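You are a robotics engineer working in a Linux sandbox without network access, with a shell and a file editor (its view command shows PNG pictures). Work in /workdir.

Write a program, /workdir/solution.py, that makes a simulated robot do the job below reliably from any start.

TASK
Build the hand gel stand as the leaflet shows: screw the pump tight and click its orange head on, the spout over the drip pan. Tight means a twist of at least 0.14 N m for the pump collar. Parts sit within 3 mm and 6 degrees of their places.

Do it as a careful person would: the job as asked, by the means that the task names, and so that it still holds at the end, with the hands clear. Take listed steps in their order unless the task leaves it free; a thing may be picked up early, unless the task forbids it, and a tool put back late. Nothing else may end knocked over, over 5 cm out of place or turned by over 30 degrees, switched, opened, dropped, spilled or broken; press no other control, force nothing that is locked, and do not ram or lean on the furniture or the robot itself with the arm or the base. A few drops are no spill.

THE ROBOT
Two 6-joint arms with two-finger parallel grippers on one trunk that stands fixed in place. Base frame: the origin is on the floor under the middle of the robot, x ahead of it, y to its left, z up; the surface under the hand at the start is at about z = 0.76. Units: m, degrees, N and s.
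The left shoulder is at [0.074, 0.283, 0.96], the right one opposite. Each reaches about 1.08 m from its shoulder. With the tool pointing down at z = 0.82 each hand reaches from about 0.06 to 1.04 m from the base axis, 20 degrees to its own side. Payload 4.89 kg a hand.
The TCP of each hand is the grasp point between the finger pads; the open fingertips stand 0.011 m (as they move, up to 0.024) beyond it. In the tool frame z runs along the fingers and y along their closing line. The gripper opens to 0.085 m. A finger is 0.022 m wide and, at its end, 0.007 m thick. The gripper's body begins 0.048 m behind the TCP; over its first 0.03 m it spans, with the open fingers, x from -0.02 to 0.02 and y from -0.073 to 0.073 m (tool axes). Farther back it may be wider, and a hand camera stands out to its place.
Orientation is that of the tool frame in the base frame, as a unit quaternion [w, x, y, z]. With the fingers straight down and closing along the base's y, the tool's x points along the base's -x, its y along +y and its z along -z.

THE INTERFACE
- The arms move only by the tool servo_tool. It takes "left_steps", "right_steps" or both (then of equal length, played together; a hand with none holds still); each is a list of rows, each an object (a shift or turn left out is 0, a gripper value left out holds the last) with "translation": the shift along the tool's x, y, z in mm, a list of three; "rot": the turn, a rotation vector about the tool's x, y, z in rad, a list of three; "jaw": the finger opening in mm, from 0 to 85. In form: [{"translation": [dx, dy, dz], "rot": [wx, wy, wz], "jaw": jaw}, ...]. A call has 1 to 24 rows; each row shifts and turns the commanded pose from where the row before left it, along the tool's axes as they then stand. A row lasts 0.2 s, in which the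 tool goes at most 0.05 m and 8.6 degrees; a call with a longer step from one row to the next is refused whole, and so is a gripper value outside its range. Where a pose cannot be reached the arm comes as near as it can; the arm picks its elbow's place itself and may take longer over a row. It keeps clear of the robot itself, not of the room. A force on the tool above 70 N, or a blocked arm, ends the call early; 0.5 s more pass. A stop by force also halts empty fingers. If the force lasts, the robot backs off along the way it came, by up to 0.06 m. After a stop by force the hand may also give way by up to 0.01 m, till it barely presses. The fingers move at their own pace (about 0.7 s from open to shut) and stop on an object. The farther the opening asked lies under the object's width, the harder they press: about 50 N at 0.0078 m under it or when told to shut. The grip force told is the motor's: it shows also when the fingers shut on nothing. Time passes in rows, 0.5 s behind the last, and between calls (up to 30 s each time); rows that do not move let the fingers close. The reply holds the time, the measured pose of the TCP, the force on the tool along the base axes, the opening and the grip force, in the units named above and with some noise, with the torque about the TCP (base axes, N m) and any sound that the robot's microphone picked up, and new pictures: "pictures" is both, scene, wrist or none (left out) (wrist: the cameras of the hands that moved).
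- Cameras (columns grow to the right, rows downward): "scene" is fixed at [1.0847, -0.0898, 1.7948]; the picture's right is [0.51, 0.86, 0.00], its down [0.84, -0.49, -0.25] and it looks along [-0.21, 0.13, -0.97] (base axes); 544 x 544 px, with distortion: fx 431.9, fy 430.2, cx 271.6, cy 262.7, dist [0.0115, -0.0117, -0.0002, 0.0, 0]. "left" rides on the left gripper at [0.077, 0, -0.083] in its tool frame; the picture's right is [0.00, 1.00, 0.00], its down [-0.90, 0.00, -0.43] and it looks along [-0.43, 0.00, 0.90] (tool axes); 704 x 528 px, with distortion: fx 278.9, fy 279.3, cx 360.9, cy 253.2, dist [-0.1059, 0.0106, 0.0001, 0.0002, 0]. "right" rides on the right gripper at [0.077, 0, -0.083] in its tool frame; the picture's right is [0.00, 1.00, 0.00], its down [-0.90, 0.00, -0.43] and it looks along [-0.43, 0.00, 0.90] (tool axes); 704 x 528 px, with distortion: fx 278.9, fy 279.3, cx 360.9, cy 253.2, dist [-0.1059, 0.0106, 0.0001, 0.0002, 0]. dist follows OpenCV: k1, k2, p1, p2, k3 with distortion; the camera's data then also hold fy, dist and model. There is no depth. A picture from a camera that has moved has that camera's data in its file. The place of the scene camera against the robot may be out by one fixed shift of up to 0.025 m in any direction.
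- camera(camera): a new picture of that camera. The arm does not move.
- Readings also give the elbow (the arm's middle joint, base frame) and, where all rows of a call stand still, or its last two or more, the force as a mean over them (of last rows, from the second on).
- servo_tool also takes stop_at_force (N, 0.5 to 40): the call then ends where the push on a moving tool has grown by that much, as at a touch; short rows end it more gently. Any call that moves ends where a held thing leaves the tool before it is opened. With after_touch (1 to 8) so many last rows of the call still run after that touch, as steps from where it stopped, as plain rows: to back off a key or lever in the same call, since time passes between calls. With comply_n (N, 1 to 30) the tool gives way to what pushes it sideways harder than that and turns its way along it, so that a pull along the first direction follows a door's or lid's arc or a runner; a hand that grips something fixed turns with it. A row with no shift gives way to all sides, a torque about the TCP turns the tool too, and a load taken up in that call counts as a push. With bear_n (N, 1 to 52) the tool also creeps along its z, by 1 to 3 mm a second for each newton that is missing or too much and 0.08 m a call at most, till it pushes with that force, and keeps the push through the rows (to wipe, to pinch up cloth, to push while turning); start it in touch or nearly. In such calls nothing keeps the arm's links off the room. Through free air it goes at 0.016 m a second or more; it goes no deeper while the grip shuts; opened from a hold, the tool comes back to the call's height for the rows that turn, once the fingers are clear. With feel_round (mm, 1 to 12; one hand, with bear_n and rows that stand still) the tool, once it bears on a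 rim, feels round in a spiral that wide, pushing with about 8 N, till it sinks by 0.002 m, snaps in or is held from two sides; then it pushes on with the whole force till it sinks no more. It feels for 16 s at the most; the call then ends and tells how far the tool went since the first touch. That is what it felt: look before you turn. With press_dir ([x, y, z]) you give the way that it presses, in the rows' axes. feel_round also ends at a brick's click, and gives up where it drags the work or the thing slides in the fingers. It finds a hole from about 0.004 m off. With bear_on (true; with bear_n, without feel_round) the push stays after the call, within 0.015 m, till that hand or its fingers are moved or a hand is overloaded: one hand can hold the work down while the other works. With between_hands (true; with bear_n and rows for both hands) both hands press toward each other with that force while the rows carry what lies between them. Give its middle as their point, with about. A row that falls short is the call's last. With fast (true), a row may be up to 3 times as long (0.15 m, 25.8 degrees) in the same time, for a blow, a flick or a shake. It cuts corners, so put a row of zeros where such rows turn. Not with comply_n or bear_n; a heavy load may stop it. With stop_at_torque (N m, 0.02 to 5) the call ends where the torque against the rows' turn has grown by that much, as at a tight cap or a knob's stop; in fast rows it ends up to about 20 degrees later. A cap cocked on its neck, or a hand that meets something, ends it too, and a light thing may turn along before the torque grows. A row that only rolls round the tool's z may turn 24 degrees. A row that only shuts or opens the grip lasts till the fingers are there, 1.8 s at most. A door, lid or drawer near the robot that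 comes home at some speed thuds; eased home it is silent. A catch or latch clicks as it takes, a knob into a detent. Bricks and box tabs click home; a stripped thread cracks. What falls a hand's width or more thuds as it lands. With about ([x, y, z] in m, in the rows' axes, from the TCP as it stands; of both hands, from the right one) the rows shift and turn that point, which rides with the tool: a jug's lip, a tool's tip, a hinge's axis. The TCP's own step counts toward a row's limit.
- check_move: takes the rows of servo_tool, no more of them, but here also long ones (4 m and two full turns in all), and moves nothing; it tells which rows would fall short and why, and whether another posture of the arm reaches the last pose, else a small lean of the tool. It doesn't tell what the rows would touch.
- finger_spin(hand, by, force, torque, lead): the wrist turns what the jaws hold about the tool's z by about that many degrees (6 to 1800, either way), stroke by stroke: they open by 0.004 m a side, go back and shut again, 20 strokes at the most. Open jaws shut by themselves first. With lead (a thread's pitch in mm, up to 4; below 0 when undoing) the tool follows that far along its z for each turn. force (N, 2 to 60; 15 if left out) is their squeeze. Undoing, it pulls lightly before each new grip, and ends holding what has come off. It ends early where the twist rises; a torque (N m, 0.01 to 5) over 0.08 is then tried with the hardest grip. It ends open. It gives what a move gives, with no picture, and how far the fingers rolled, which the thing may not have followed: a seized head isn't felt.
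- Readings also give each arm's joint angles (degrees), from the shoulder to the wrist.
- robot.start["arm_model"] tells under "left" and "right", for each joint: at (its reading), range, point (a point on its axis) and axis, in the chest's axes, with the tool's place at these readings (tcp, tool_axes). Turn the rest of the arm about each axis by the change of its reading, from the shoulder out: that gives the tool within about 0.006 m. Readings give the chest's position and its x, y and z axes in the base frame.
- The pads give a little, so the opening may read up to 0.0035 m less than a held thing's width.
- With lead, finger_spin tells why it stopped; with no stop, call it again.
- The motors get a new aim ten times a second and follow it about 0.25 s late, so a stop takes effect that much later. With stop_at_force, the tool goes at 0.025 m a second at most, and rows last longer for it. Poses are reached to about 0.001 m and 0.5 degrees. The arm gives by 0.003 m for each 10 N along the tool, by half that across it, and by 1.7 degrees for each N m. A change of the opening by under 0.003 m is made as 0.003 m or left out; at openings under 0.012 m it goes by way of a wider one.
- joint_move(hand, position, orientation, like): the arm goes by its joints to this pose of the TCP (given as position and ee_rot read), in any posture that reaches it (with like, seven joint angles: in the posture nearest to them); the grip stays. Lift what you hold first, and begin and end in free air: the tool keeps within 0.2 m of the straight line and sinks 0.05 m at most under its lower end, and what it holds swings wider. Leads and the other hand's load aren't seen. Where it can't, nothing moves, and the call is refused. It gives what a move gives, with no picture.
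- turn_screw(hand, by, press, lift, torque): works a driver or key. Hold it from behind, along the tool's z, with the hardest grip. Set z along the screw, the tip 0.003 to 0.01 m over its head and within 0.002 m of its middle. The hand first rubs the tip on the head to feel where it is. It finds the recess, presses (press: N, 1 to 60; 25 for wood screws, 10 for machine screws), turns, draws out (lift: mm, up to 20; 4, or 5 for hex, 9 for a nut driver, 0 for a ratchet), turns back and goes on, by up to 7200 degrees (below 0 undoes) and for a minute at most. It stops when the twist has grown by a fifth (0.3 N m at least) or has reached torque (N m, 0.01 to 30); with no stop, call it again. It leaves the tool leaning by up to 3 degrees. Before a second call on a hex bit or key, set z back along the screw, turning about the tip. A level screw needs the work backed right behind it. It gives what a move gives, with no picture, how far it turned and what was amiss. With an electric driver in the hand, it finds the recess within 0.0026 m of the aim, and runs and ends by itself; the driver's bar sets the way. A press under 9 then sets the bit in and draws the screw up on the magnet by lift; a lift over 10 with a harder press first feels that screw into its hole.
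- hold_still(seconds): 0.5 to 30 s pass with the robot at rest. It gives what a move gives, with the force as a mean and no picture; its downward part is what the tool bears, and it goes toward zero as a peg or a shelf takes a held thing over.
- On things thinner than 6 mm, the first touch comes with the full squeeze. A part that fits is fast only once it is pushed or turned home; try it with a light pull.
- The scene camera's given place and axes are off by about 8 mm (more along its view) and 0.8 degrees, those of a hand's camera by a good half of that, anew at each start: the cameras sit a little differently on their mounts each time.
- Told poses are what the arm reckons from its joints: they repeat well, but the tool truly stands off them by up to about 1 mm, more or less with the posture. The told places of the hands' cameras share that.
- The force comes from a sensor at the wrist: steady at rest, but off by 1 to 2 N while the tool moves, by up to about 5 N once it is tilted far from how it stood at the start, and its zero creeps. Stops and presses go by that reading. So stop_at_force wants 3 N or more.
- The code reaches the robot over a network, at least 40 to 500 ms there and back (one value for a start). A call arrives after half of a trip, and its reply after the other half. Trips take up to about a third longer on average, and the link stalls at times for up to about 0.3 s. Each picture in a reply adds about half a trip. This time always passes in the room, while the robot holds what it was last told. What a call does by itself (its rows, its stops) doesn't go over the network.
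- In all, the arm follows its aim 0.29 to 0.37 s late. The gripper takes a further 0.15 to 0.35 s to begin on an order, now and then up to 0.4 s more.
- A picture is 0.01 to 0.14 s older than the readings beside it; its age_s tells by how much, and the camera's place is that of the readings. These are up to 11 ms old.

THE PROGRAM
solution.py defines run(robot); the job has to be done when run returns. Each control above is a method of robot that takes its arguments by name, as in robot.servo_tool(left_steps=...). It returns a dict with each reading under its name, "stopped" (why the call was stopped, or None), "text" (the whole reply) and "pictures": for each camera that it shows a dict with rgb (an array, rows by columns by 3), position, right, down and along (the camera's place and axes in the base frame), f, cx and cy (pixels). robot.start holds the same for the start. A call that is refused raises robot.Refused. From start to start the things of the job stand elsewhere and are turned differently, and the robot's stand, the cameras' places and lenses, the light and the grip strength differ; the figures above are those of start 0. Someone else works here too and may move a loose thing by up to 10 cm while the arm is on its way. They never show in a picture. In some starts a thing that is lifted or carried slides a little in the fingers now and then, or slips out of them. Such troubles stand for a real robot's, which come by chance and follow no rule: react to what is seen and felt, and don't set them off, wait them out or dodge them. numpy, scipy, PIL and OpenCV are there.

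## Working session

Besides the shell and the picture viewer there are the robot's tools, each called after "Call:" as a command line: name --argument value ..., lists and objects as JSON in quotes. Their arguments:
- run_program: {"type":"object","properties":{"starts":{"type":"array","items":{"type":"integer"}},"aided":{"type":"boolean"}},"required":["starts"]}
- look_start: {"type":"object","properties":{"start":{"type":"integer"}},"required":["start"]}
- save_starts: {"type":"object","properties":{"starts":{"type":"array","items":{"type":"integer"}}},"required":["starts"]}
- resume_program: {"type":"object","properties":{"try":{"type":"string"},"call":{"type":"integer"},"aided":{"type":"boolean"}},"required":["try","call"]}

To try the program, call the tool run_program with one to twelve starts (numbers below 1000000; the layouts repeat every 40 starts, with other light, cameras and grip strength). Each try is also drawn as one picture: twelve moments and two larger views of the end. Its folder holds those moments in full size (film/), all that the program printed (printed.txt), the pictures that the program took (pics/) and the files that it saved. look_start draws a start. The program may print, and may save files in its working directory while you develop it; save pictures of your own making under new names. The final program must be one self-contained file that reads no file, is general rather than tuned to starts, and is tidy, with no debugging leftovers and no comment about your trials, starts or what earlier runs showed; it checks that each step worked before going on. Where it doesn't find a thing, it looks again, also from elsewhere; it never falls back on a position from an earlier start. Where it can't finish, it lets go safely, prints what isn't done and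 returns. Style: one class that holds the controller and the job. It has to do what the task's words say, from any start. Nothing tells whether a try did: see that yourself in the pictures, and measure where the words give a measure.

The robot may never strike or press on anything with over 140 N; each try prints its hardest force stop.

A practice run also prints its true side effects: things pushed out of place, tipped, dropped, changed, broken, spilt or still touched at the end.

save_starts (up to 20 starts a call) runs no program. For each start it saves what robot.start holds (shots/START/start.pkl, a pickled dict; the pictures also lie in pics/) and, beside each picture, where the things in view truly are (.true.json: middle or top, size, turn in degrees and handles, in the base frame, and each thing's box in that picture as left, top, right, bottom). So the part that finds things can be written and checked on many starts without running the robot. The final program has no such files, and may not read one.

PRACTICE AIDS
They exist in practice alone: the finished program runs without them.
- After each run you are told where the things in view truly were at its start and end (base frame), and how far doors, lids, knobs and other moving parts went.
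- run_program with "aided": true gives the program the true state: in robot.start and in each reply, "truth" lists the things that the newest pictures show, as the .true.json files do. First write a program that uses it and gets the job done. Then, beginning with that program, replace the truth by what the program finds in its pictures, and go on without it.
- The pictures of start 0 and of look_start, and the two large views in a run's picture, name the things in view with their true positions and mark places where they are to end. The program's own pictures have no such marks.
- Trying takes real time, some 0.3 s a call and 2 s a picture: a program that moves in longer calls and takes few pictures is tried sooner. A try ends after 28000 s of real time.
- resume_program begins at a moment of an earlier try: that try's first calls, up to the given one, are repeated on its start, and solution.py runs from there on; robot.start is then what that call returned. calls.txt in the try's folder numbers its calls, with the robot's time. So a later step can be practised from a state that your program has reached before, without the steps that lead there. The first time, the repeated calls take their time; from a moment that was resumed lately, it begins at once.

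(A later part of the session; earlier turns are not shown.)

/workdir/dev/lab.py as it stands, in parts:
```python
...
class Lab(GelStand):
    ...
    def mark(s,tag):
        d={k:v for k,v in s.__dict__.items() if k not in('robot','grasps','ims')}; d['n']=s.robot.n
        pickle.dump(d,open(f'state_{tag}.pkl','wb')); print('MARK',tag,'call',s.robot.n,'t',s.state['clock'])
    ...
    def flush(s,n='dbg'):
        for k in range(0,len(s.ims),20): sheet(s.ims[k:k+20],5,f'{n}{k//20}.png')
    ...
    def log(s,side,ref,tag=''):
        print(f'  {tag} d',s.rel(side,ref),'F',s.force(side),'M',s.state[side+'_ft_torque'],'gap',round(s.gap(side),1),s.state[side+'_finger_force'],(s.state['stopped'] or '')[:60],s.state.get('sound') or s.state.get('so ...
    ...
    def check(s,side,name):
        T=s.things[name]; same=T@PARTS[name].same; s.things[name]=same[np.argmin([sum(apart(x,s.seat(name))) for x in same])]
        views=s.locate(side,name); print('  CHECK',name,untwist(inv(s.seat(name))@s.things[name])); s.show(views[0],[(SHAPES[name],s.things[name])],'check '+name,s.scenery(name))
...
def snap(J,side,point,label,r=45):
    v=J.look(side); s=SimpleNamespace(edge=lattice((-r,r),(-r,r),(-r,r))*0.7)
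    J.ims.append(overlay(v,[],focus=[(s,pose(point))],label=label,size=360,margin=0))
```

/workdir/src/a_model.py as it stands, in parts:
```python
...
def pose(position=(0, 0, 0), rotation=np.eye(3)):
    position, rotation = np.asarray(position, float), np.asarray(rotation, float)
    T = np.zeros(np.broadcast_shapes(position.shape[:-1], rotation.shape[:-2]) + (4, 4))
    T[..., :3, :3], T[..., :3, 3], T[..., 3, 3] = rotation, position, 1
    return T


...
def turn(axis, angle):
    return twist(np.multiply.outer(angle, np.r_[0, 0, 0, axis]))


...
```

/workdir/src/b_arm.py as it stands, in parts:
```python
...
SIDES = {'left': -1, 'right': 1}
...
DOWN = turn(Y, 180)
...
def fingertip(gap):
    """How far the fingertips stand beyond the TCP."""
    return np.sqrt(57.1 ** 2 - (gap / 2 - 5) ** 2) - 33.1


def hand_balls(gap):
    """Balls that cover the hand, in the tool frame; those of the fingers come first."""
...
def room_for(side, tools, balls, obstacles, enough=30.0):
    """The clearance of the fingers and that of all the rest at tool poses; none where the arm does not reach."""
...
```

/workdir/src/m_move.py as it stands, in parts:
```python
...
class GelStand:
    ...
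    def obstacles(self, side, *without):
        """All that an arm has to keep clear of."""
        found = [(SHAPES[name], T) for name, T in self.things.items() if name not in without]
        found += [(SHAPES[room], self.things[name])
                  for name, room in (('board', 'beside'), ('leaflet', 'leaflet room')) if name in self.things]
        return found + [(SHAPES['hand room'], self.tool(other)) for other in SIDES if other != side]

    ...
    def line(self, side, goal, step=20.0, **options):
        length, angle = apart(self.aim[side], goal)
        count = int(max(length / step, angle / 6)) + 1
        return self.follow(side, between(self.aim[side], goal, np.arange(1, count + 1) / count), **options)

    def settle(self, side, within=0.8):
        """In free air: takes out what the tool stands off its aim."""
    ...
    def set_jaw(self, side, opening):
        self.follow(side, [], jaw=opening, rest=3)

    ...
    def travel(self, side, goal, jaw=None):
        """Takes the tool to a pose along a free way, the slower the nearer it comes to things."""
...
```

```bash
cd /workdir && cat src/c_fit.py src/m_move.py
```

```text
# ---------------------------------------------------------------------------------------------------- pictures
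def make_view(camera, picture, mount, balls):
    """A picture with its camera.  The mount, shared by all views of a camera, corrects the camera's told place."""
    u, _, v = np.linalg.svd(np.c_[picture['right'], picture['down'], picture['along']])
    return SimpleNamespace(camera=camera, image=np.asarray(picture['rgb'], np.float32), mount=mount, balls=balls,
                           told=pose(1000 * np.array(picture['position']), u @ v), lens=picture['dist'],
                           focus=np.array([picture['f'], picture['fy']]),
                           middle=np.array([picture['cx'], picture['cy']]), colours=None)


def eye_of(view):
    return view.told @ twist(view.mount)


def project(view, points):
    """Pixels of points in the camera's frame."""
    flat = points[..., :2] / np.maximum(points[..., 2:], 1)
    square = np.minimum(flat[..., :1] ** 2 + flat[..., 1:] ** 2, 4)
    return flat * (1 + view.lens[0] * square + view.lens[1] * square ** 2) * view.focus + view.middle


def sample(image, pixels, blend=cv2.INTER_LINEAR):
    flat = np.asarray(pixels, np.float32).reshape(-1, 2)
    padded = np.zeros((len(flat) // 512 + 1, 512, 2), np.float32)
    padded.reshape(-1, 2)[:len(flat)] = flat
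    values = cv2.remap(image, padded, None, blend, borderMode=cv2.BORDER_REPLICATE)
    return values.reshape((-1,) + image.shape[2:])[:len(flat)].reshape(pixels.shape[:-1] + image.shape[2:])


def in_sight(view, points, obstacles=()):
    """Which points the view shows: inside the picture, and hidden neither by the robot nor by the obstacles."""
    camera = eye_of(view)
    eye = camera[:3, 3]
    pixels = project(view, apply(inv(camera), points))
    seen = ((pixels > 6) & (pixels < np.array(view.image.shape[1::-1]) - 7)).all(1)
    seen &= (points - eye) @ camera[:3, 2] > 20
    if not seen.any():
        return seen
    way, length = unit(points[seen] - eye), norm(points[seen] - eye, axis=1)
    axis = unit(way.mean(0))
    spread = angle_between(way, axis).max()

    def in_cone(centres, radii):
        far = norm(centres - eye, axis=-1)
        wide = np.degrees(np.arcsin(np.minimum(radii / far, 1)))
        return (far - radii < length.max()) & ((angle_between(centres - eye, axis) < spread + wide) | (far < radii))

    balls = view.balls[in_cone(view.balls[:, :3], view.balls[:, 3] + 1)]
    balls = balls[(balls[:, :3] - eye) @ camera[:3, 2] > balls[:, 3]]
    along = np.minimum(way @ (balls[:, :3] - eye).T, length[:, None] + 2)
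    miss = norm(balls[:, :3] - eye, axis=1) ** 2 - 2 * along * (way @ (balls[:, :3] - eye).T) + along ** 2
    free = (miss > (balls[:, 3] + 1) ** 2).all(1)
    for shape, T in obstacles:
        if in_cone(apply(T, shape.middle), shape.radius):
            free &= ~hidden(shape, apply(inv(T), eye), apply(inv(T), points[seen]))
    seen[seen] = free
    return seen


def outline(view, shape, T, obstacles):
    """The edge points of a shape that a view shows, in the shape's frame, with their pixels' normals and weights."""
    to_camera = inv(eye_of(view)) @ T
    eye = inv(to_camera)[:3, 3]
    points, ways = [shape.edge], [shape.edge_way]
    for k in np.flatnonzero(shape.round & shape.solid):
        x, y, _ = eye - shape.centre[k]
        radius, _, half = shape.half[k]
        if np.hypot(x, y) > 1.2 * radius:
            for a in np.arctan2(y, x) + np.array([-1, 1]) * np.arccos(radius / np.hypot(x, y)):
                heights = np.linspace(-half, half, int(half) + 2)[1:-1]
                points.append(shape.centre[k] + lattice(radius * np.cos(a), radius * np.sin(a), heights))
                ways.append(np.tile(Z, (len(heights), 1)))
    points, ways = np.concatenate(points), np.concatenate(ways)
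    keep = ~hidden(shape, eye, points)
    keep[keep] = in_sight(view, apply(T, points[keep]), obstacles)
    points, ways = points[keep], ways[keep]
    along = project(view, apply(to_camera, points + ways)) - project(view, apply(to_camera, points))
    return points, unit(along)[:, ::-1] * (1, -1), np.minimum(norm(along, axis=1), 1.5)


def nearest_edges(view, pixels, normals, span):
    """For each pixel the way along its normal to the best edge within the span, and how plain that edge is."""
    offsets = np.arange(-span - 2, span + 2.01, 0.5)
    line = pixels[:, None] + offsets[:, None] * normals[:, None]
    profile = sum(sample(view.image, line + aside * normals[:, None, ::-1] * (1, -1), cv2.INTER_CUBIC)
                  for aside in (-1.5, 0, 1.5)) / 3
    slope = 2 * norm(gaussian_filter1d(profile, 1.2, axis=1, order=1), axis=2)
    before, at, after, offsets = slope[:, 3:-5], slope[:, 4:-4], slope[:, 5:-3], offsets[4:-4]
    score = np.where((at >= before) & (at > after), np.sqrt(at) * np.exp(-(offsets / span) ** 2), 0)
    best = np.arange(len(pixels)), score.argmax(1)
    fine = 0.25 * (before - after)[best] / np.minimum((before - 2 * at + after)[best], -1e-6)
    faint = 2.5 + profile.mean((1, 2)) / 25
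    return offsets[best[1]] + np.clip(fine, -0.5, 0.5), np.minimum(at[best] / faint, 1) ** 2 * (score[best] > 0)


def guess(shape, T, doubt, frame=None):
    """A shape at a pose that may be off by the doubt: three shifts and three turns in the frame."""
    frame = pose(apply(T, shape.middle)) if frame is None else frame
    return SimpleNamespace(shape=shape, pose=T, frame=frame, doubt=np.array(doubt, float), match=0.0, seen=0.0)


def fit_edges(guesses, views, obstacles, spans=(5, 3, 2, 2), calibrate=False):
    """Moves the guesses, and on request the cameras' mounts, till their edges lie on those in the pictures.
    Each guess is told how much edge was in sight (seen) and what share of that was found (match)."""
    mounts = {view.camera: view.mount for view in views} if calibrate else {}
    doubts = [g.doubt for g in guesses] + [(0.3, 0.3, 0.3, 0.04, 0.04, 0.04)] * len(views)
    doubts += [(12, 12, 15, 0.8, 0.8, 0.8) if name == 'scene' else (4, 4, 8, 0.5, 0.5, 0.5) for name in mounts]
    spread = np.diag(np.ravel(doubts) ** 2)
    for j, view in enumerate(views, len(guesses)):  # blurred, bevelled edges leave a small thing's distance in doubt
        first = guesses[0].shape
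        way = apply(inv(eye_of(view)) @ guesses[0].pose, first.middle) * 0.4 / np.median(first.high - first.low)
        spread[6 * j:6 * j + 3, 6 * j:6 * j + 3] += np.outer(way, way)
    prior = inv(spread)
    state = np.zeros((len(doubts), 6))
    state[len(guesses) + len(views):] = np.reshape(list(mounts.values()), (-1, 6))
    starts = [inv(g.frame) @ g.pose for g in guesses]
    for span in spans:
        found = []
        for (i, g), (j, view) in itertools.product(enumerate(guesses), enumerate(views, len(guesses))):
            others = obstacles + [(o.shape, o.pose) for o in guesses if o is not g]
            points, normals, weights = outline(view, g.shape, g.pose, others)
            if len(points):
                pixels = project(view, apply(inv(eye_of(view) @ twist(state[j])) @ g.pose, points))
                offsets, plain = nearest_edges(view, pixels, normals, span)
                found.append((i, j, view, points, normals, pixels + offsets[:, None] * normals, weights, plain))
        for _ in range(3):
            matrix, pull, tally = prior.copy(), prior @ state.ravel(), np.zeros((len(guesses), 2))
            for i, j, view, points, normals, targets, weights, plain in found:
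                g, camera = guesses[i], eye_of(view) @ twist(state[j])
                seen = apply(inv(camera) @ g.pose, points)
                misses = ((project(view, seen + np.r_[[0 * X], np.eye(3) / 10][:, None]) - targets) * normals).sum(-1)
                miss, slope = misses[0], 10 * (misses[1:] - misses[0]).T
                push = slope @ camera[:3, :3].T @ g.frame[:3, :3]
                lever = apply(inv(g.frame) @ g.pose, points)
                by_camera = -np.c_[slope, np.radians(np.cross(seen, slope))]
                blocks = {i: np.c_[push, np.radians(np.cross(lever, push))], j: by_camera}
                if calibrate:
                    blocks[len(guesses) + len(views) + list(mounts).index(view.camera)] = by_camera
                jacobian = np.hstack(list(blocks.values()))
                index = np.concatenate([6 * k + np.arange(6) for k in blocks])
                trust = weights * plain / (1 + (miss / (0.3 * span)) ** 2) ** 2 * min(1.0, 300 / weights.sum())
                matrix[np.ix_(index, index)] += jacobian.T @ (jacobian * trust[:, None])
                pull[index] += jacobian.T @ (trust * miss)
                tally[i] += weights @ (plain * np.exp(-miss ** 2)), weights.sum()
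            state -= np.linalg.solve(matrix, pull).reshape(-1, 6)
            for g, start, step, (match, seen) in zip(guesses, starts, state, tally):
                g.pose, g.match, g.seen = g.frame @ twist(step) @ start, match / max(seen, 1), seen
            for mount, step in zip(mounts.values(), state[len(guesses) + len(views):]):
                mount[:] = step


# --------------------------------------------------------------------------------------------------------- job
STAND_OFF = 50.0
LIFT = 45.0


class GelStand:
    """The controller and the job.  A step that fails raises RuntimeError."""

    def __init__(self, robot):
        self.robot, self.state = robot, dict(robot.start)
        self.mounts = {camera: np.zeros(6) for camera in ('scene', 'left', 'right')}
        self.grasps = {name: make_grasps(name) for name in PARTS}
        self.lenses = robot.start['pictures']
        self.aim = {side: self.tool(side) for side in SIDES}
        self.things = {}
        self.built = []
        self.held = None
        self.random = np.random.default_rng(0)

    # ------------------------------------------------------------------------------------------------ readings
    def command(self, control, **arguments):
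        reply = getattr(self.robot, control)(**arguments)
        self.state = reply
        return reply

    def tool(self, side):
        rotation = Rotation.from_quat(np.roll(self.state[side + '_ee_rot'], -1)).as_matrix()
        return pose(1000 * np.array(self.state[side + '_position']), rotation)

    def angles(self, side):
        return np.delete(self.state[side + '_joint angles'], 2)

    def gap(self, side):
        return float(np.clip(1000 * self.state[side + '_finger_gap'], 0, 85))

    def force(self, side):
        return np.array(self.state.get(side + '_mean force') or self.state[side + '_wrist_force'])

    def load(self, side):
        """Balls that cover the hand and what it holds, in the tool frame."""
        balls = hand_balls(self.gap(side))
        if self.held and self.held.side == side:
            return np.r_[balls, carry(self.held.pose, SHAPES[self.held.name].balls)]
        return balls

    def scenery(self, *without):
        """The known things, as (shape, pose), with the held one where it is now."""
        things = dict(self.things)
        if self.held:
            things[self.held.name] = self.tool(self.held.side) @ self.held.pose
        return [(SHAPES[name], T) for name, T in things.items() if name not in without]

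    def obstacles(self, side, *without):
        """All that an arm has to keep clear of."""
        found = [(SHAPES[name], T) for name, T in self.things.items() if name not in without]
        found += [(SHAPES[room], self.things[name])
                  for name, room in (('board', 'beside'), ('leaflet', 'leaflet room')) if name in self.things]
        return found + [(SHAPES['hand room'], self.tool(other)) for other in SIDES if other != side]

    # -------------------------------------------------------------------------------------------------- motion
    def follow(self, side, path, jaw=None, rest=3, **options):
        """Moves the tool through poses, a row for each, and lets it come to rest.  Tells what stopped it."""
        rows, aims = [], [self.aim[side]]
        for goal in path:
            step = untwist(inv(aims[-1]) @ goal)
            shift, rot = step[:3].round(1), np.radians(step[3:]).round(3)
            rows.append({'translation': shift.tolist(), 'rot': rot.tolist()})
            aims.append(aims[-1] @ twist(np.r_[shift, np.degrees(rot)]))
        rows, aims = rows + [{} for _ in range(rest)], aims + aims[-1:] * rest
        if jaw is not None:
            rows[0]['jaw'] = float(jaw)
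        for first in range(0, len(rows), 24):
            stopped = self.command('servo_tool', **{side + '_steps': rows[first:first + 24]}, **options)['stopped']
            played = aims[first:first + 25]
            self.aim[side] = played[-1]
            if stopped:
                fine = np.concatenate([between(a, b, np.linspace(0, 1, 20)) for a, b in zip(played, played[1:])])
                misses = apply(fine, 30 * np.eye(3)) - apply(self.tool(side), 30 * np.eye(3))
                self.aim[side] = fine[norm(misses, axis=(1, 2)).argmin()]
                return stopped
        return None

    def line(self, side, goal, step=20.0, **options):
        length, angle = apart(self.aim[side], goal)
        count = int(max(length / step, angle / 6)) + 1
        return self.follow(side, between(self.aim[side], goal, np.arange(1, count + 1) / count), **options)

    def settle(self, side, within=0.8):
        """In free air: takes out what the tool stands off its aim."""
        goal = self.aim[side]
        for _ in range(2):
            length, angle = apart(self.tool(side), goal)
            if length > within or angle > 0.6:
                self.aim[side] = self.tool(side) if angle > 0.6 else pose(self.tool(side)[:3, 3], goal[:3, :3])
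                self.line(side, goal)

    def set_jaw(self, side, opening):
        self.follow(side, [], jaw=opening, rest=3)

    def route(self, side, goal):
        """A free way for the arm to a tool pose: straight pieces in joint space, by way of higher poses."""
        ends = np.array([self.tool(side), goal])
        inward = unit((np.array([60, -420 * SIDES[side], 0]) - ends[:, :3, 3]) * (1, 1, 0))
        vias = [pose(up * Z + back * inward) @ ends for up in (50, 110, 190, 280) for back in (0, 120)]
        vias += [ends @ pose(-60 * Z), pose(lattice((450, 650), (-250, 0, 250), 1200)) @ DOWN]
        nodes = np.r_[[self.angles(side), joints(side, goal)], joints(side, np.concatenate(vias))]
        if np.isnan(nodes[1, 0]):
            raise RuntimeError('a pose is out of reach')
        balls, obstacles = self.load(side), self.obstacles(side)

        def probe(q):
            tools, arm = forward(side, q)
            return tools, clearance(np.concatenate([carry(tools, balls), arm], 1), obstacles).min(1)

        at_ends = probe(nodes[:2])[1]
        for wanted, extra in ((22, 0), (12, 20), (5, 40)):
            strays = nodes[self.random.integers(0, 2, extra)] + self.random.normal(0, 1, (extra, 6)) * (15, 12, 15, 30, 25, 60)
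            q = np.r_[nodes, np.clip(strays - (0, 12, 0, 0, 0, 0), JOINT_LOW, JOINT_HIGH)]
            q = q[~np.isnan(q[:, 0])]
            q = q[(probe(q)[1] > wanted) | (np.arange(len(q)) < 2)]
            lengths = norm((q[:, None] - q) * (2, 2, 1.5, 1, 1, 0.5), axis=2) + 8
            pieces = {}
            while True:
                total, before = dijkstra(lengths, indices=0, return_predecessors=True)
                if np.isinf(total[1]):
                    break
                way = [1]
                while way[0]:
                    way.insert(0, before[way[0]])
                for a, b in zip(way, way[1:]):
                    if (a, b) not in pieces:
                        count = int(abs((q[a] - q[b]) * (1, 1, 0.8, 0.5, 0.5, 0.3)).max() / 0.6) + 2
                        tools, room = pieces[a, b] = probe(np.linspace(q[a], q[b], count))
                        away = norm(tools[:, None, :3, 3] - ends[:, :3, 3], axis=2)
                        if (room < np.minimum((at_ends - 1.5 + 0.15 * away).min(1), wanted)).any():
                            lengths[a, b] = lengths[b, a] = np.inf
                            break
                else:
                    return [pieces[pair] for pair in zip(way, way[1:])]
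        raise RuntimeError('no free way for the arm')

    def travel(self, side, goal, jaw=None):
        """Takes the tool to a pose along a free way, the slower the nearer it comes to things."""
        path = []
        for tools, room in self.route(side, goal):
            steps = inv(tools[:-1]) @ tools[1:]
            turned = np.degrees(Rotation.from_matrix(steps[:, :3, :3]).magnitude())
            pace = np.clip(room[1:] / 30, 0.3, 1)
            effort = np.r_[0, np.cumsum(np.maximum(norm(steps[:, :3, 3], axis=1) / 42, turned / 7.5) / pace + 1e-6)]
            marks = np.interp(np.linspace(0, effort[-1], int(effort[-1]) + 2)[1:], effort, np.arange(len(tools)))
            for mark in marks:
                k = min(int(mark), len(steps) - 1)
                path.append(between(tools[k], tools[k + 1], mark - k))
            path.append(tools[-1])
        stopped = self.follow(side, path, jaw, rest=2)
        if stopped or apart(self.tool(side), goal)[0] > 12:
            raise RuntimeError(f'the {side} arm did not get through: {stopped}')
        self.settle(side, 1.5)

    def park(self, side):
        goal = pose((400, -560 * SIDES[side], 1200)) @ DOWN
        if apart(self.tool(side), goal)[0] > 20:
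            self.travel(side, goal)

    def use(self, side):
        """Gives an arm the room above the table."""
        for other in SIDES:
            if other != side:
                self.park(other)
```

```bash
cd /workdir && cat src/n_look.py src/p_plan.py
```

```text
    # -------------------------------------------------------------------------------------------------- looking
    def view_of(self, camera, picture):
        balls = [np.r_[carry(self.tool(side), hand_balls(self.gap(side))),
                       forward(side, self.angles(side))[1]] for side in SIDES]
        return make_view(camera, picture, self.mounts[camera], np.concatenate(balls))

    def look(self, camera):
        return self.view_of(camera, self.robot.camera(camera=camera)['pictures'][camera])

    def around(self, point, distances):
        """Tool poses from which a hand's camera looks at a point."""
        ways = [DOWN] + [turn(Z, a) @ turn(Y, tilt) @ DOWN for tilt in (25, 45, 60) for a in range(0, 360, 30)]
        cameras = np.array(ways)[:, None] @ turn(Z, np.arange(0, 360, 45.0))
        return np.concatenate([(pose(point) @ cameras @ pose(-far * Z) @ turn(X, -16) @ inv(CAMERA)).reshape(-1, 4, 4)
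                               for far in distances])

    def best_view(self, side, name, tools, taken=(), spot=None):
        """Of these tool poses the one that best shows a thing, or a spot of it, and from a new side."""
        shape, T, balls = SHAPES[name], self.things[name], self.load(side)
        tools = tools[(tools[:, 2, 2] < -0.1)]
        room = room_for(side, tools, balls, self.obstacles(side)).min(1)
        tools = tools[room > min(20, max(room.max(initial=0) - 3, 4))]
        if not len(tools):
            return None
        cameras, middle = tools @ CAMERA, apply(T, shape.middle if spot is None else spot)
        merit = -abs((joints(side, tools) - self.angles(side)) * (1, 1, 1, 1, 1, 0.5)).max(1) / 400
        merit -= (angle_between(tools[:, :3, 2], -Z) / 100) ** 2
        if taken:
            old = np.array([view.told for view in taken])
            aside = angle_between(cameras[:, None, :3, 3] - middle, old[:, :3, 3] - middle)
            rolled = angle_between(cameras[:, None, :3, 0], old[:, :3, 0])
            merit += (0.7 * np.minimum(aside / 45, 1) + 0.4 * np.minimum(rolled / 90, 1)).min(1)
        order = np.argsort(-merit)[:40]
        view, seen = self.view_of(side, self.lenses[side]), []
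        for tool in tools[order]:
            view.told, view.balls = tool @ CAMERA, carry(tool, balls)
            points, _, weights = outline(view, shape, T, [(SHAPES[n], P) for n, P in self.things.items() if n != name])
            seen.append(weights.sum() if spot is None else weights @ np.exp(-norm(points - spot, axis=1) / 25))
        return tools[order[np.argmax(merit[order] + np.array(seen) / (max(seen) + 1e-6))]]

    def inspect(self, side, name, count, distances=(190, 250), spot=None):
        """Takes pictures of a thing from several sides."""
        views = []
        tools = self.around(apply(self.things[name], SHAPES[name].middle if spot is None else spot), distances)
        for _ in range(count):
            goal = self.best_view(side, name, tools, views, spot)
            if goal is not None:
                self.travel(side, goal)
                views.append(self.look(side))
        return views

    def calibrate(self):
        """Measures the foot, the board and how the cameras sit, from close pictures of the foot."""
        views = []
        for side in SIDES:
            self.use(side)
            views += self.inspect(side, 'foot', 6, (200, 270))
        guesses = [guess(SHAPES[name], self.things[name], (5, 5, 0.2, 0.05, 0.05, 2)) for name in ('foot', 'board')]
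        fit_edges(guesses, views, self.scenery('foot', 'board'), (10, 7, 5, 3, 2, 2), calibrate=True)
        self.things.update(foot=guesses[0].pose, board=guesses[1].pose)
        return guesses

    # ------------------------------------------------------------------------------------------------ planning
    def seat(self, name):
        return self.things['foot'] @ PARTS[name].seat

    def rate(self, name, T, rise):
        """What each grasp of a part at this pose costs each arm, and the tool poses that go with the costs."""
        grasps = self.grasps[name]
        tools = (T @ PARTS[name].same)[:, None] @ grasps.tool
        costs, chosen = [], []
        for side in SIDES:
            obstacles = self.obstacles(side, name)
            room = np.where(((tools[..., 2, 2] < 0.05) & (abs(tools[..., 2, 1]) < 0.45))[..., None], (12.0, 30.0), 0)
            for width in np.unique(grasps.width):
                shut, wide = hand_balls(width), hand_balls(opening_for(width))
                checks = [(0, 0, shut), (0, 0, wide), (0, STAND_OFF, wide), (0, STAND_OFF / 2, wide)]
                checks += [(up, 0, shut) for up in np.arange(rise + LIFT, 5, -22)]
                for up, back, balls in checks:
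                    open_ = (room > (1.8, 4)).all(-1) & (grasps.width == width)
                    room[open_] = np.minimum(room[open_], room_for(
                        side, pose(up * Z) @ tools[open_] @ pose(-back * Z), balls, obstacles))
            q = joints(side, tools)
            cost = (angle_between(tools[..., :3, 2], -Z) / 40) ** 2 + ((6, 16) / np.maximum(room, 0.1)).sum(-1)
            cost += (25 / q[..., 2]) ** 2 + ((q[..., 4] - 90) / 65) ** 4 + (q[..., 5] / 170) ** 4
            cost = np.where((room > (1.8, 4)).all(-1), cost, np.inf)
            costs.append(cost.min(0))
            chosen.append(tools[cost.argmin(0), np.arange(cost.shape[1])])
        return SimpleNamespace(cost=np.array(costs), tool=np.array(chosen))

    def resting_places(self, name):
        """Free poses on the board in which to put a part down and take it anew."""
        shape, board, others = SHAPES[name], self.things['board'], self.scenery(name)
        spots = apply(board, lattice(np.linspace(-100, 100, 7), np.linspace(-285, 285, 16), BOARD))
        rings = np.multiply.outer(np.arange(10, 130, 12), turn(Z, np.arange(0, 360, 12.0))[:, :3, 0])
        probes = spots[:, None, None] + rings + 15 * Z
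        free = clearance(np.pad(probes, [(0, 0)] * 3 + [(0, 1)]), others).min(2) > 13
        merit = np.cumprod(free, 1).sum(1) - norm(spots[:, :2] - (700, 0), axis=1) / 120
        places = []
        for _ in range(3):
            spot = spots[merit.argmax()]
            merit[norm(spots - spot, axis=1) < 130] = -np.inf
            for up, yaw in itertools.product(PARTS[name].rests, range(0, 360, 45)):
                T = turn(Z, yaw) @ upright(up)
                T = pose(spot - apply(T, shape.middle) * (1, 1, 0) - apply(T, shape.edge)[:, 2].min() * Z) @ T
                if clearance(carry(pose(15 * Z) @ T, shape.balls), others).min() > 10:
                    places.append(T)
        return places

    def plan(self, name):
        """The next leg of a part's way to its seat: the arm, the grasp, and the pose in which to let go."""
        nodes = [self.rate(name, self.things[name], 0), self.rate(name, self.seat(name), PARTS[name].rise)]
        strain = self.grasps[name].strain
        if (nodes[0].cost + nodes[1].cost + strain).min() > 22:
            nodes += [self.rate(name, T, 0) for T in self.resting_places(name)]
        legs = {(a, b): nodes[a].cost + nodes[b].cost + strain * (1 if b == 1 else 0.3)
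                for a in range(len(nodes)) for b in range(1, len(nodes))}
        lengths = np.full((len(nodes), len(nodes)), np.inf)
        for pair, costs in legs.items():
            lengths[pair] = costs.min() + 6
        total, before = dijkstra(lengths, indices=0, return_predecessors=True)
        if np.isinf(total[1]):
            raise RuntimeError(f'no way to take the {name} and fit it')
        stop = 1
        while before[stop]:
            stop = before[stop]
        arm, k = np.unravel_index(legs[0, stop].argmin(), legs[0, stop].shape)
        grasp = self.grasps[name].tool[k]
        return SimpleNamespace(name=name, side=list(SIDES)[arm], width=self.grasps[name].width[k], final=stop == 1,
                               start=nodes[0].tool[arm, k] @ inv(grasp), goal=nodes[stop].tool[arm, k] @ inv(grasp),
                               grasp=grasp, cost=total[1])
```

```bash
cd /workdir && cat dev/build.sh dev/lib.py dev/draw.py dev/lab.py dev/x1.py; cat dev/resume.txt
```

```text
#!/bin/bash
# build.sh [extra files...]: solution.py from src, dev files appended
cd /workdir; cat src/[a-z]_*.py "$@" > solution.py
import glob,pickle,sys,time,json
sys.path[:0]=['/workdir/dev','/workdir/tmp']
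open('/workdir/tmp/all.py','w').write(''.join(open(_f).read() for _f in sorted(glob.glob('/workdir/src/[a-z]_*.py'))+['/workdir/dev/draw.py']))
exec(compile(open('/workdir/tmp/all.py').read(),'/workdir/tmp/all.py','exec'))
np.set_printoptions(precision=2,suppress=True,linewidth=160)

NAMES={'foot':'gel stand foot','pan':'drip pan','grid':'drip grid','post':'square post','cradle':'bottle cradle','sleeve':'spacer sleeve','bottle':'empty refill bottle','ring':'neck ring','pump':'pump collar','head':'pump head','sign':'hand gel sign','board':'green parts board','leaflet':'gel stand leaflet'}
def overlay(view,items,obstacles=(),size=400,focus=None,label='',margin=25,up=4):
    """items: list of (shape,T). Returns BGR crop with the model edges."""
    U=[project(view,apply(inv(eye_of(view))@T,outline(view,s,T,list(obstacles))[0])) for s,T in items]
    A=np.concatenate([project(view,apply(inv(eye_of(view))@T,s.edge)) for s,T in (focus or items)])
    H,W=view.image.shape[:2]
    lo=np.clip(A.min(0),0,(W,H))-margin; hi=np.clip(A.max(0),0,(W,H))+margin; c=(lo+hi)/2; r=max((hi-lo).max()/2,30); k=size/(2*r)
    M=np.array([[k,0,size/2-k*c[0]],[0,k,size/2-k*c[1]]])
    im=cv2.warpAffine(view.image[...,::-1].clip(0,255).astype('u1'),M,(size,size),flags=cv2.INTER_CUBIC)
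    for u,col in zip(U,itertools.cycle([(0,0,255),(0,255,255),(255,0,255),(255,255,0)])):
        for p in u@M[:,:2].T+M[:,2]: cv2.circle(im,(int(p[0]*16),int(p[1]*16)),10,col,-1,cv2.LINE_AA,4)
    cv2.putText(im,label,(3,13),cv2.FONT_HERSHEY_SIMPLEX,0.42,(0,0,0),3);cv2.putText(im,label,(3,13),cv2.FONT_HERSHEY_SIMPLEX,0.42,(255,255,255),1)
    return im
def sheet(ims,c=4,out='/workdir/tmp/m.png'):
    h=max(i.shape[0] for i in ims);w=max(i.shape[1] for i in ims); M=np.zeros(((len(ims)+c-1)//c*h,c*w,3),'u1')
    for k,i in enumerate(ims): M[k//c*h:k//c*h+i.shape[0],k%c*w:k%c*w+i.shape[1]]=i
    cv2.imwrite(out,M)
def true_pose(name,t):
    """Only right for upright things."""
    T=turn(Z,t['yaw']-90.); s=SHAPES[name]; mid=s.middle.copy()
    if name=='foot': mid[2]=12
    T[:3,3]=1000*np.array(t['centre'])-T[:3,:3]@mid
    if name=='board': T[2,3]=760
    return T
def true_leaflet(t):
    # frame: origin at the middle of the sheet's lower edge, z up the sheet, x out of its face
    T=pose(np.r_[1000*np.array(t['centre'][:2]),760])@turn(Z,t['yaw']-90.)
    return T@pose((96.5,0,0))@turn(Y,-27.)
def rough_pose(name,t):
    if name=='leaflet': return true_leaflet(t)
    T=true_pose(name,t)
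    if t['tilt']>45:
        T=turn(Z,t['yaw']-90.)@turn(Y if name=='sign' else X,float(t['tilt'])); T[:3,3]=1000*np.array(t['centre'])-T[:3,:3]@SHAPES[name].middle
    return T

import pickle,time,os,sys
np.set_printoptions(precision=2,suppress=True,linewidth=200)
class Counter:
    def __init__(s,r): s.r=r; s.n=0; s.start=r.start; s.Refused=r.Refused; s.truth={}
    def __getattr__(s,k):
        def f(**kw):
            out=getattr(s.r,k)(**kw); s.n+=1
            for t in out.get('truth') or []: s.truth[t['name']]=t
            return out
        return f
class Lab(GelStand):
    def __init__(s,robot):
        robot=Counter(robot)
        if os.path.exists('/workdir/dev/resume.txt') and robot.start['clock']>0:
            d=pickle.load(open(open('/workdir/dev/resume.txt').read().strip(),'rb'))
            robot.n=d.pop('n'); s.__dict__.update(d); s.robot=robot; s.grasps={n:make_grasps(n) for n in PARTS}; s.resumed=True
            if 'aim' not in d: s.aim={h:s.tool(h) for h in SIDES}
        else:
            super().__init__(robot); s.resumed=False
        for t in robot.start.get('truth') or []: robot.truth[t['name']]=t
        s.ims=[]
    def mark(s,tag):
        d={k:v for k,v in s.__dict__.items() if k not in('robot','grasps','ims')}; d['n']=s.robot.n
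        pickle.dump(d,open(f'state_{tag}.pkl','wb')); print('MARK',tag,'call',s.robot.n,'t',s.state['clock'])
    def err(s,name,T):
        t=s.robot.truth.get(NAMES[name])
        return None if not t else (apply(T,SHAPES[name].middle)-1000*np.array(t['centre'])).round(1)
    def show(s,view,items,label,obst=()):
        s.ims.append(overlay(view,items,obst,label=label,size=360,focus=items[:1]))
    def flush(s,n='dbg'):
        for k in range(0,len(s.ims),20): sheet(s.ims[k:k+20],5,f'{n}{k//20}.png')
    def rel(s,side,ref): return untwist(inv(pose(ref[:3,3]))@s.tool(side)@inv(pose(rotation=ref[:3,:3])))
    def log(s,side,ref,tag=''):
        print(f'  {tag} d',s.rel(side,ref),'F',s.force(side),'M',s.state[side+'_ft_torque'],'gap',round(s.gap(side),1),s.state[side+'_finger_force'],(s.state['stopped'] or '')[:60],s.state.get('sound') or s.state.get('sounds') or '')
    def cheat(s):
        s.things={n:rough_pose(n,s.robot.truth[NAMES[n]]) for n in NAMES if NAMES[n] in s.robot.truth}
    def locate(s,side,name):
        views=s.inspect(side,name,2); e=s.err(name,s.things[name])
        if e is not None and norm(e)>5: print('CHEAT',e); s.things[name]=pose(-e)@s.things[name]
        g=guess(SHAPES[name],s.things[name],(5,5,3,6,6,6))
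        fit_edges([g],views,s.scenery(name),(8,5,3,2,2)); s.things[name]=g.pose
        print('locate',name,round(g.match,2),int(g.seen),s.err(name,g.pose),'tilt',angle_between(g.pose[:3,2],Z).round(2),'z',g.pose[2,3].round(2))
        return views
    def pick(s,name,squeeze=2.5):
        leg=s.plan(name); side=leg.side; s.use(side); views=s.locate(side,name); leg=s.plan(name)
        if leg.side!=side: side=leg.side; s.use(side)
        print('leg',name,side,leg.final,leg.width,untwist(leg.grasp))
        s.set_jaw(side,opening_for(leg.width)); s.travel(side,leg.start@leg.grasp@pose(-STAND_OFF*Z))
        v=s.look(side); g=guess(SHAPES[name],leg.start,(2,2,2,2,2,2)); fit_edges([g],views+[v],s.scenery(name),(3,2,2))
        tool=g.pose@leg.grasp
        s.line(side,tool@pose(-12*Z)); s.settle(side); s.line(side,tool,step=3,stop_at_force=6); s.log(side,tool,'at')
        
        G=inv(s.tool(side))@g.pose
        s.set_jaw(side,leg.width-squeeze);
        s.held=SimpleNamespace(side=side,name=name,pose=G); del s.things[name]
        s.line(side,pose(LIFT*Z)@s.aim[side],step=10); s.log(side,pose(LIFT*Z)@tool,'lifted')
        s.leg=leg; s.in_hand(leg)
        return leg
    def in_hand(s,leg,tag='hand'):
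        side=leg.side; v=s.look(side); tool=s.tool(side)
        g=guess(SHAPES[leg.name],tool@s.held.pose,(.5,.5,.5,1,3,1),tool); fit_edges([g],[v],s.scenery(leg.name),(6,4,3,2,2))
        G=inv(tool)@g.pose; print(' ',tag,round(g.match,2),int(g.seen),'vs nominal',untwist(G@leg.grasp),'vs last',untwist(G@inv(s.held.pose))); s.held.pose=G
        s.show(v,[(g.shape,g.pose)],leg.name+' '+tag)
        return v
    def refit(s,side,mate,spot,tool,count=2):
        views=[]
        tools=pose(lattice((-50,0,50),(-50,0,50),(15,45)))@tool
        for _ in range(count):
            goal=s.best_view(side,mate,tools,views,np.array(spot,float)); s.travel(side,goal); views.append(s.look(side))
        g=guess(SHAPES[mate],s.things[mate],(2,2,.3,2,2,2) if mate!='foot' else (2,2,.2,.05,.05,1),s.things[mate]); fit_edges([g],views,s.scenery(mate),(6,4,3,2,2))
        print('  mate',mate,round(g.match,2),int(g.seen),'moved',untwist(inv(s.things[mate])@g.pose),'vs seat',untwist(inv(s.seat(mate))@g.pose) if mate!='foot' else ''); s.things[mate]=g.pose
        for v in views: s.show(v,[(g.shape,g.pose)],'mate '+mate,s.scenery(mate))
    def let_go(s,leg):
        side=leg.side; T=s.tool(side)@s.held.pose
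        s.set_jaw(side,opening_for(leg.width)); s.things[leg.name]=T; s.held=None
        s.line(side,s.aim[side]@pose(-STAND_OFF*Z),step=12)
    def check(s,side,name):
        T=s.things[name]; same=T@PARTS[name].same; s.things[name]=same[np.argmin([sum(apart(x,s.seat(name))) for x in same])]
        views=s.locate(side,name); print('  CHECK',name,untwist(inv(s.seat(name))@s.things[name])); s.show(views[0],[(SHAPES[name],s.things[name])],'check '+name,s.scenery(name))
MATES={'pan':('foot',(118,0,24)),'grid':('pan',(0,0,20)),'post':('foot',(0,0,24)),'cradle':('post',(0,0,190)),'sleeve':('post',(0,0,190)),'bottle':('cradle',(56,0,30)),'ring':('post',(0,0,190)),'pump':('bottle',(0,0,110)),'head':('pump',(0,0,40)),'sign':('post',(0,0,190))}
def approach(J,leg):
    name,side=leg.name,leg.side; mate,spot=MATES[name]; rise=PARTS[name].rise
    twin=inv(J.seat(name))@leg.goal
    J.refit(side,mate,spot,pose((rise+10)*Z)@leg.goal@inv(J.held.pose)); J.in_hand(leg,'again')
    seat=J.seat(name) if mate=='foot' else J.things[mate]@inv(PARTS[mate].seat)@PARTS[name].seat
    tool=seat@twin@inv(J.held.pose); at=lambda h:pose(h*seat[:3,2])@tool
    J.travel(side,at(rise+20)); J.line(side,at(rise+4),step=5); J.settle(side); J.log(side,at(rise),'above')
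    return at,rise
def aimed(J):
    leg=J.leg; name=leg.name; mate=MATES[name][0]; twin=inv(J.seat(name))@leg.goal
    seat=J.seat(name) if mate=='foot' else J.things[mate]@inv(PARTS[mate].seat)@PARTS[name].seat
    tool=seat@twin@inv(J.held.pose)
    return (lambda h:pose(h*seat[:3,2])@tool),PARTS[name].rise
def side_view(J,side,point,az,far=200,el=20):
    a=-np.array([np.cos(np.radians(el))*np.cos(np.radians(az)),np.cos(np.radians(el))*np.sin(np.radians(az)),np.sin(np.radians(el))])
    for sg in(1,-1):
        d=unit(sg*Z-a*(sg*Z@a)); C=pose(np.array(point)-far*a,np.c_[np.cross(d,a),d,a])@turn(X,-12)@inv(CAMERA)
        r=room_for(side,C[None],J.load(side),J.obstacles(side)); print('side view',r,joints(side,C))
        if r.min()>10: J.travel(side,C); return
def snap(J,side,point,label,r=45):
    v=J.look(side); s=SimpleNamespace(edge=lattice((-r,r),(-r,r),(-r,r))*0.7)
    J.ims.append(overlay(v,[],focus=[(s,pose(point))],label=label,size=360,margin=0))
def run(robot):
    J=Lab(robot)
    try:
        for k in range(3):
            leg=J.pick('pump'); side=leg.side
            if leg.final: break
            tool=leg.goal@inv(J.held.pose); J.travel(side,pose(LIFT*Z)@tool); J.line(side,pose(4*Z)@tool,step=10); J.line(side,pose(-4*Z)@tool,step=0.7,stop_at_force=3); J.log(side,tool,'down')
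            J.let_go(leg); J.mark(f'staged{k}')
        at,rise=approach(J,leg); J.mark('above_pump')
        J.line(side,at(14),step=3,stop_at_force=4); J.log(side,at(0),'tube')
        J.line(side,at(-8),step=0.7,stop_at_force=4); J.log(side,at(0),'home'); J.mark('on_pump')
        J.in_hand(leg,'seated')
        J.let_go(leg); J.check(side,'pump'); J.mark('set_pump')
    finally: J.flush()
/workdir/runs/017_start16/state_staged0.pkl
```

```bash
cd /workdir && ls runs/018_start16 && tail -30 runs/018_start16/printed.txt && tail -5 runs/018_start16/calls.txt && cat dev/x2.py
```

```text
calls.txt
dbg0.png
film
film.png
pics
printed.txt
solution.py
state_above_pump.pkl
state_on_pump.pkl
state_set_pump.pkl
state_staged0.pkl
CHEAT [ 16.  -16.2  -0.6]
locate pump 0.77 547 [-0.4 -0.1 -0.2] tilt 89.97 z 787.83
leg pump right False 33.8 [  0.   -19.75  10.5  -69.28  69.28  69.28]
  at d [ 0.38  0.67 -0.56  0.02 -0.05  0.1 ] F [0.33 0.39 0.43] M [-0.05, 0.09, -0.01] gap 49.7 0.0  
  lifted d [ 0.18  0.37  0.04  0.02 -0.05  0.1 ] F [-0.28  0.22 -0.29] M [-0.05, -0.05, -0.03] gap 33.1 17.3  
  hand 0.79 242 vs nominal [ 0.3   0.02 -0.6  -0.32  0.72  0.  ] vs last [-0.44  0.22 -0.03 -0.3   0.67 -0.09]
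  down d [-0.81  0.32  0.61 -0.17  0.25  0.08] F [ 0.5 -0.1  0.4] M [0.02, 0.06, -0.02] gap 33.1 17.4 stopped in row 11 (right hand): the force on the tool change 
MARK staged0 call 358 t 742.1
CHEAT [-9.   0.1  0.4]
locate pump 0.84 535 [-0.3 -0.7 -0.4] tilt 90.1 z 787.52
leg pump right True 33.8 [   0.    -15.13   18.13 -100.84  100.84   41.77]
  at d [-0.23  0.2   0.4  -0.26  0.23 -0.36] F [-0.14 -0.45  2.78] M [-0.28, -0.06, -0.05] gap 49.7 0.1  
  lifted d [-0.63  0.2   0.4  -0.26  0.19  0.16] F [-0.23 -0.22  2.26] M [-0.24, -0.01, 0.01] gap 33.6 17.4  
  hand 0.79 278 vs nominal [-0.34  0.    0.26  0.14 -1.16 -0.11] vs last [ 0.08 -0.23  0.13  0.04 -1.42  0.3 ]
  mate bottle 0.78 986 moved [-0.74  0.4  -0.02  0.15  0.17 -0.21] vs seat [ 0.36 -0.67 -0.14  0.14  0.06 -0.32]
  again 0.69 280 vs nominal [ 0.06 -0.24  0.52  0.29 -1.37  0.1 ] vs last [ 0.4  -0.24  0.25  0.15 -0.22  0.22]
  above d [ 0.05  0.24  3.38 -0.17 -0.   -0.  ] F [ 0.68  2.28 -1.12] M [-0.33, -0.02, -0.26] gap 33.6 16.7  
MARK above_pump call 380 t 782.6
  tube d [ 0.09  0.38 13.98 -0.28  0.   -0.08] F [ 0.87  2.34 -1.15] M [-0.33, 0.05, -0.31] gap 33.6 17.2  
  home d [ 0.39  0.38  0.78 -0.17 -0.   -0.  ] F [ 0.8  1.9 -0.1] M [-0.26, -0.01, -0.23] gap 33.6 17.1 stopped in row 22 (right hand): the force on the tool change 
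MARK on_pump call 383 t 795.1
  seated 0.76 161 vs nominal [ 0.06 -0.13  0.63  0.04 -0.11  0.19] vs last [-0.    0.1   0.12 -0.25  1.27  0.09]
locate pump 0.78 450 [-0.7 -0.1 -1. ] tilt 0.28 z 895.44
  CHECK pump [-0.11 -0.53 -0.31 -0.05 -0.25 -3.29]
MARK set_pump call 390 t 806.5
386 799.3 s servo_tool
387 803.1 s servo_tool
388 803.2 s camera
389 806.5 s servo_tool
390 806.6 s camera
def run(robot):
    J=Lab(robot); side='left'
    J.line(side,pose((650,200,1150))@DOWN,step=40)
    def test(tag,t,r,n,rest=3):
        A=J.tool(side); want=np.linalg.matrix_power(twist(np.r_[t,np.degrees(r)]),n)
        J.command('servo_tool',left_steps=[{'translation':list(t),'rot':list(r)}]*n+[{}]*rest)
        print(tag,'want',untwist(want),'got',untwist(inv(A)@J.tool(side)),J.state['stopped'] or '')
    O=(0,0,0)
    test('20x.26',(.26,0,0),O,20); test('20x.04',(0,.04,0),O,20); test('20x.44',(0,0,.44),O,20); test('20x.66',(0,.66,0),O,20);test('20x1.37',(1.37,-1.37,0),O,20)
    test('20x.004',O,(.004,0,0),20); test('20x.0004',O,(0,0,.0014),20); test('20x.014',O,(0,0,.014),20); test('20x-.016',O,(0,0,-.016),20)
    test('big',(10,0,-3),(0.0234,0.0345,0.1234),8); test('big',(-10,0,3),(-0.0234,-0.0345,-0.1234),8)
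    for k in range(8): test('r',O,(0,0.002,0),1)
    for k in range(8): test('t',(0,0,0.25),O,1)
    for k in range(8): test('t',(0,0.25,0),O,1)
```

View /workdir/tmp/leaf.png

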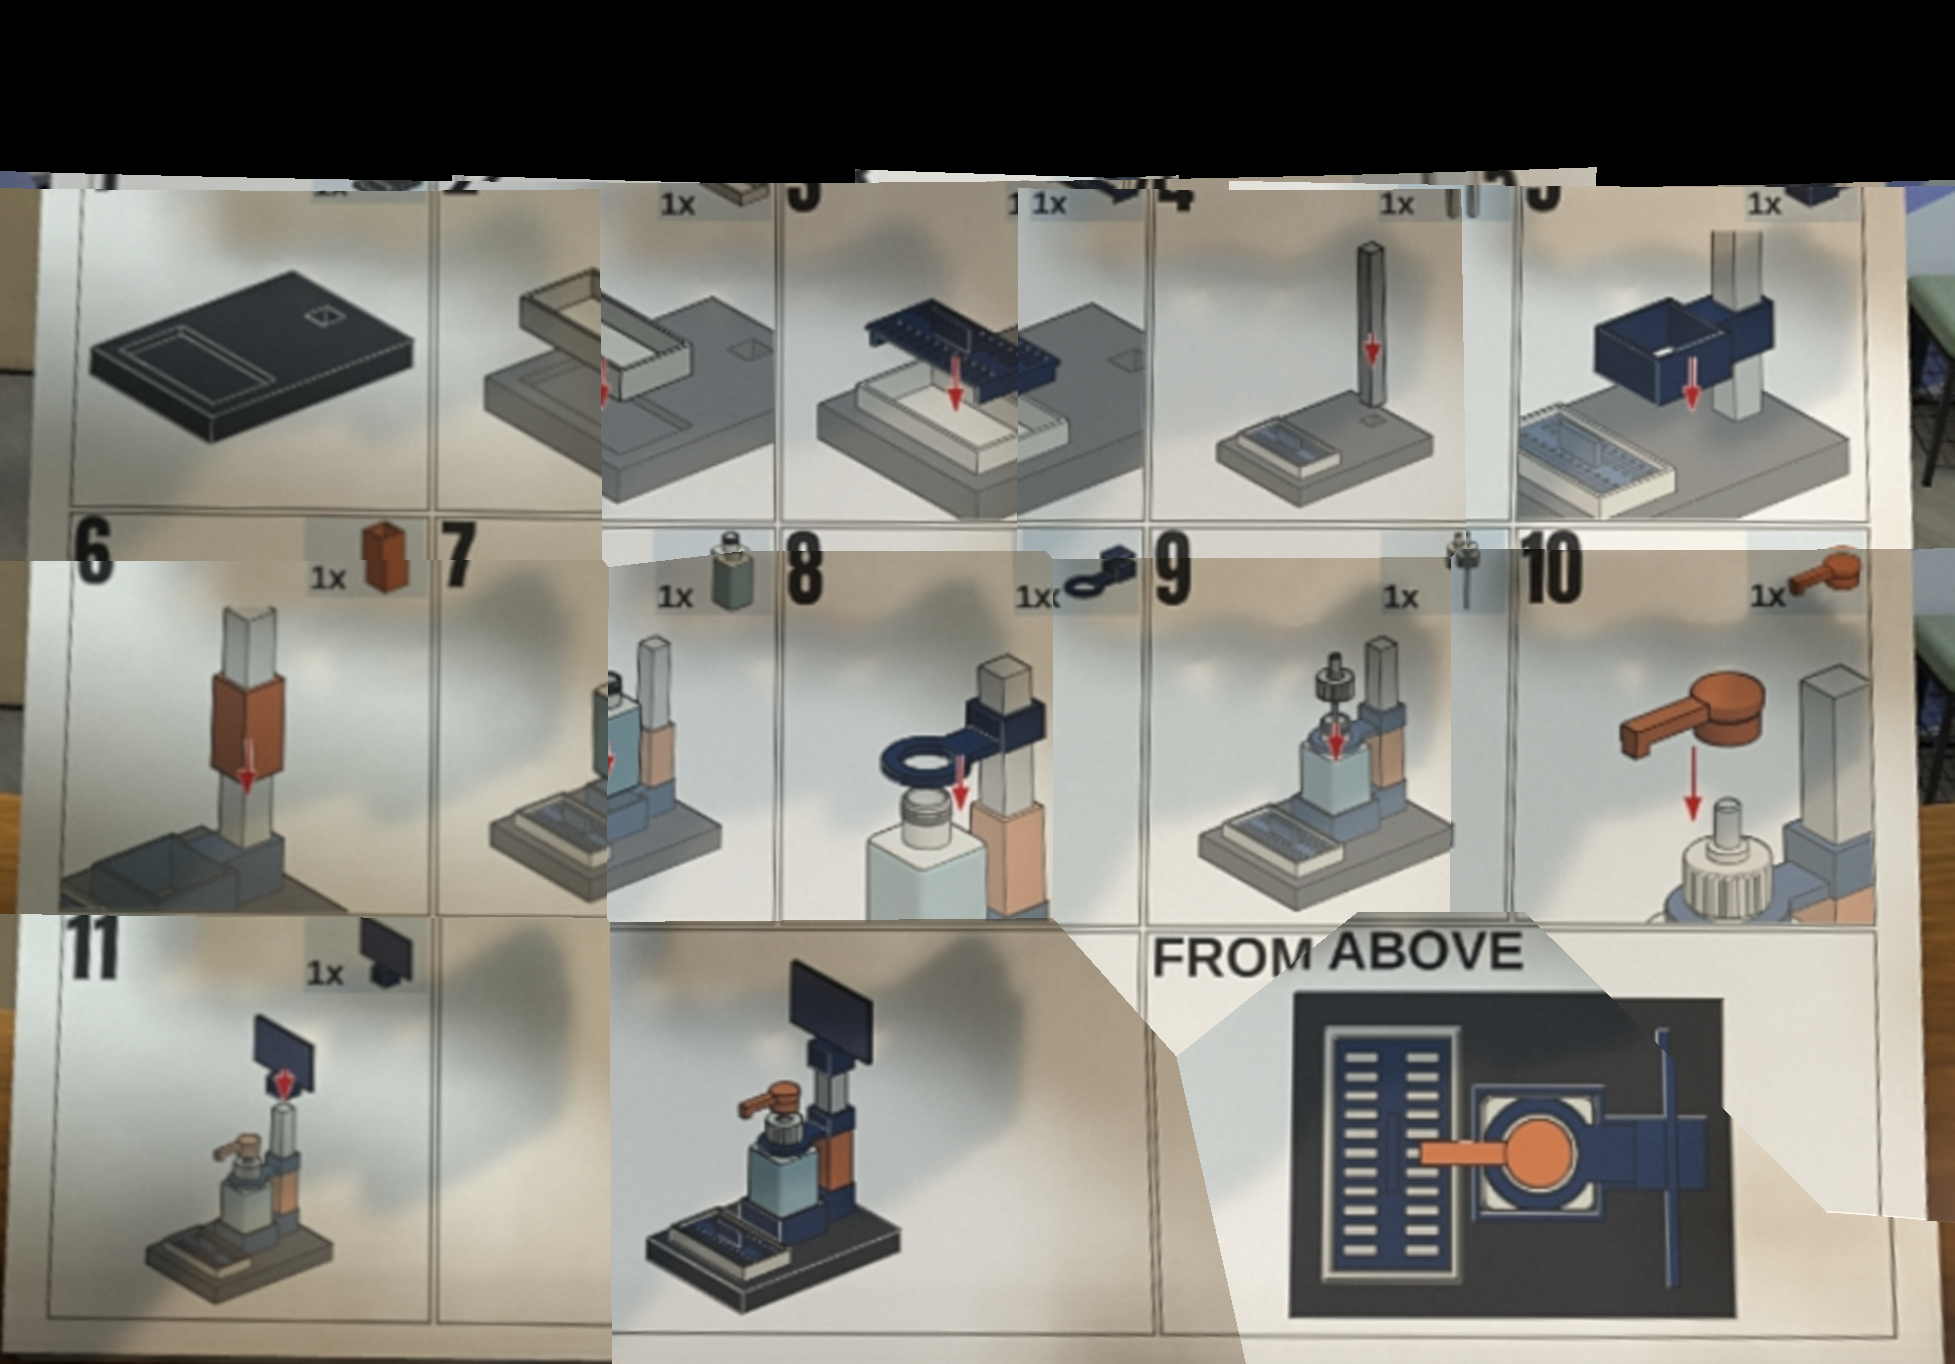

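```bash
cd /workdir && echo /workdir/runs/018_start16/state_set_pump.pkl > dev/resume.txt && cat > dev/x1.py <<'EOF'
def run(robot):
    J=Lab(robot); side='right'
    try:
        P=pose(J.things['pump'][:3,3],J.things['foot'][:3,:3])
        at=lambda a,h:P@pose(h*Z)@turn(Z,a)@DOWN
        A=np.arange(-180,180,10.)
        for side_ in SIDES:
            r=room_for(side_,np.array([at(a,20) for a in A]),hand_balls(42),J.obstacles(side_,'pump'))
            print(side_,[(int(a),round(x.min())) for a,x in zip(A,r) if x.min()>0])
        r=room_for(side,np.array([at(a,20) for a in A]),hand_balls(42),J.obstacles(side,'pump')).min(1)
        mid=180. if r[0]>r[18] else 0.
        print('mid',mid,'tip',fingertip(33.8))
        h=2+fingertip(33.8)
        J.set_jaw(side,44); J.travel(side,at(mid+35,h+60)); J.line(side,at(mid+35,h+10),step=8); J.settle(side); J.line(side,at(mid+35,h),step=2,stop_at_force=5); J.log(side,at(mid,h),'at')
        J.mark('screw0')
        for k in range(8):
            J.set_jaw(side,31.3); J.log(side,at(mid,h),'grip')
            for a in (25,12,0,-17,-35):
                J.line(side,at(mid+a,h),stop_at_torque=0.1); J.log(side,at(mid,h),'turn')
                if J.state['stopped']: break
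            stop=J.state['stopped']
            J.set_jaw(side,44); J.log(side,at(mid,h),'open')
            snap(J,side,P[:3,3],f'stroke {k}')
            if stop: break
            J.line(side,at(mid+35,h))
        J.line(side,J.aim[side]@pose(-60*Z),step=10); J.check(side,'pump'); J.check(side,'bottle'); J.mark('screwed')
    finally: J.flush()
EOF
dev/build.sh dev/draw.py dev/lab.py dev/x1.py
```

```text
(no output)
```

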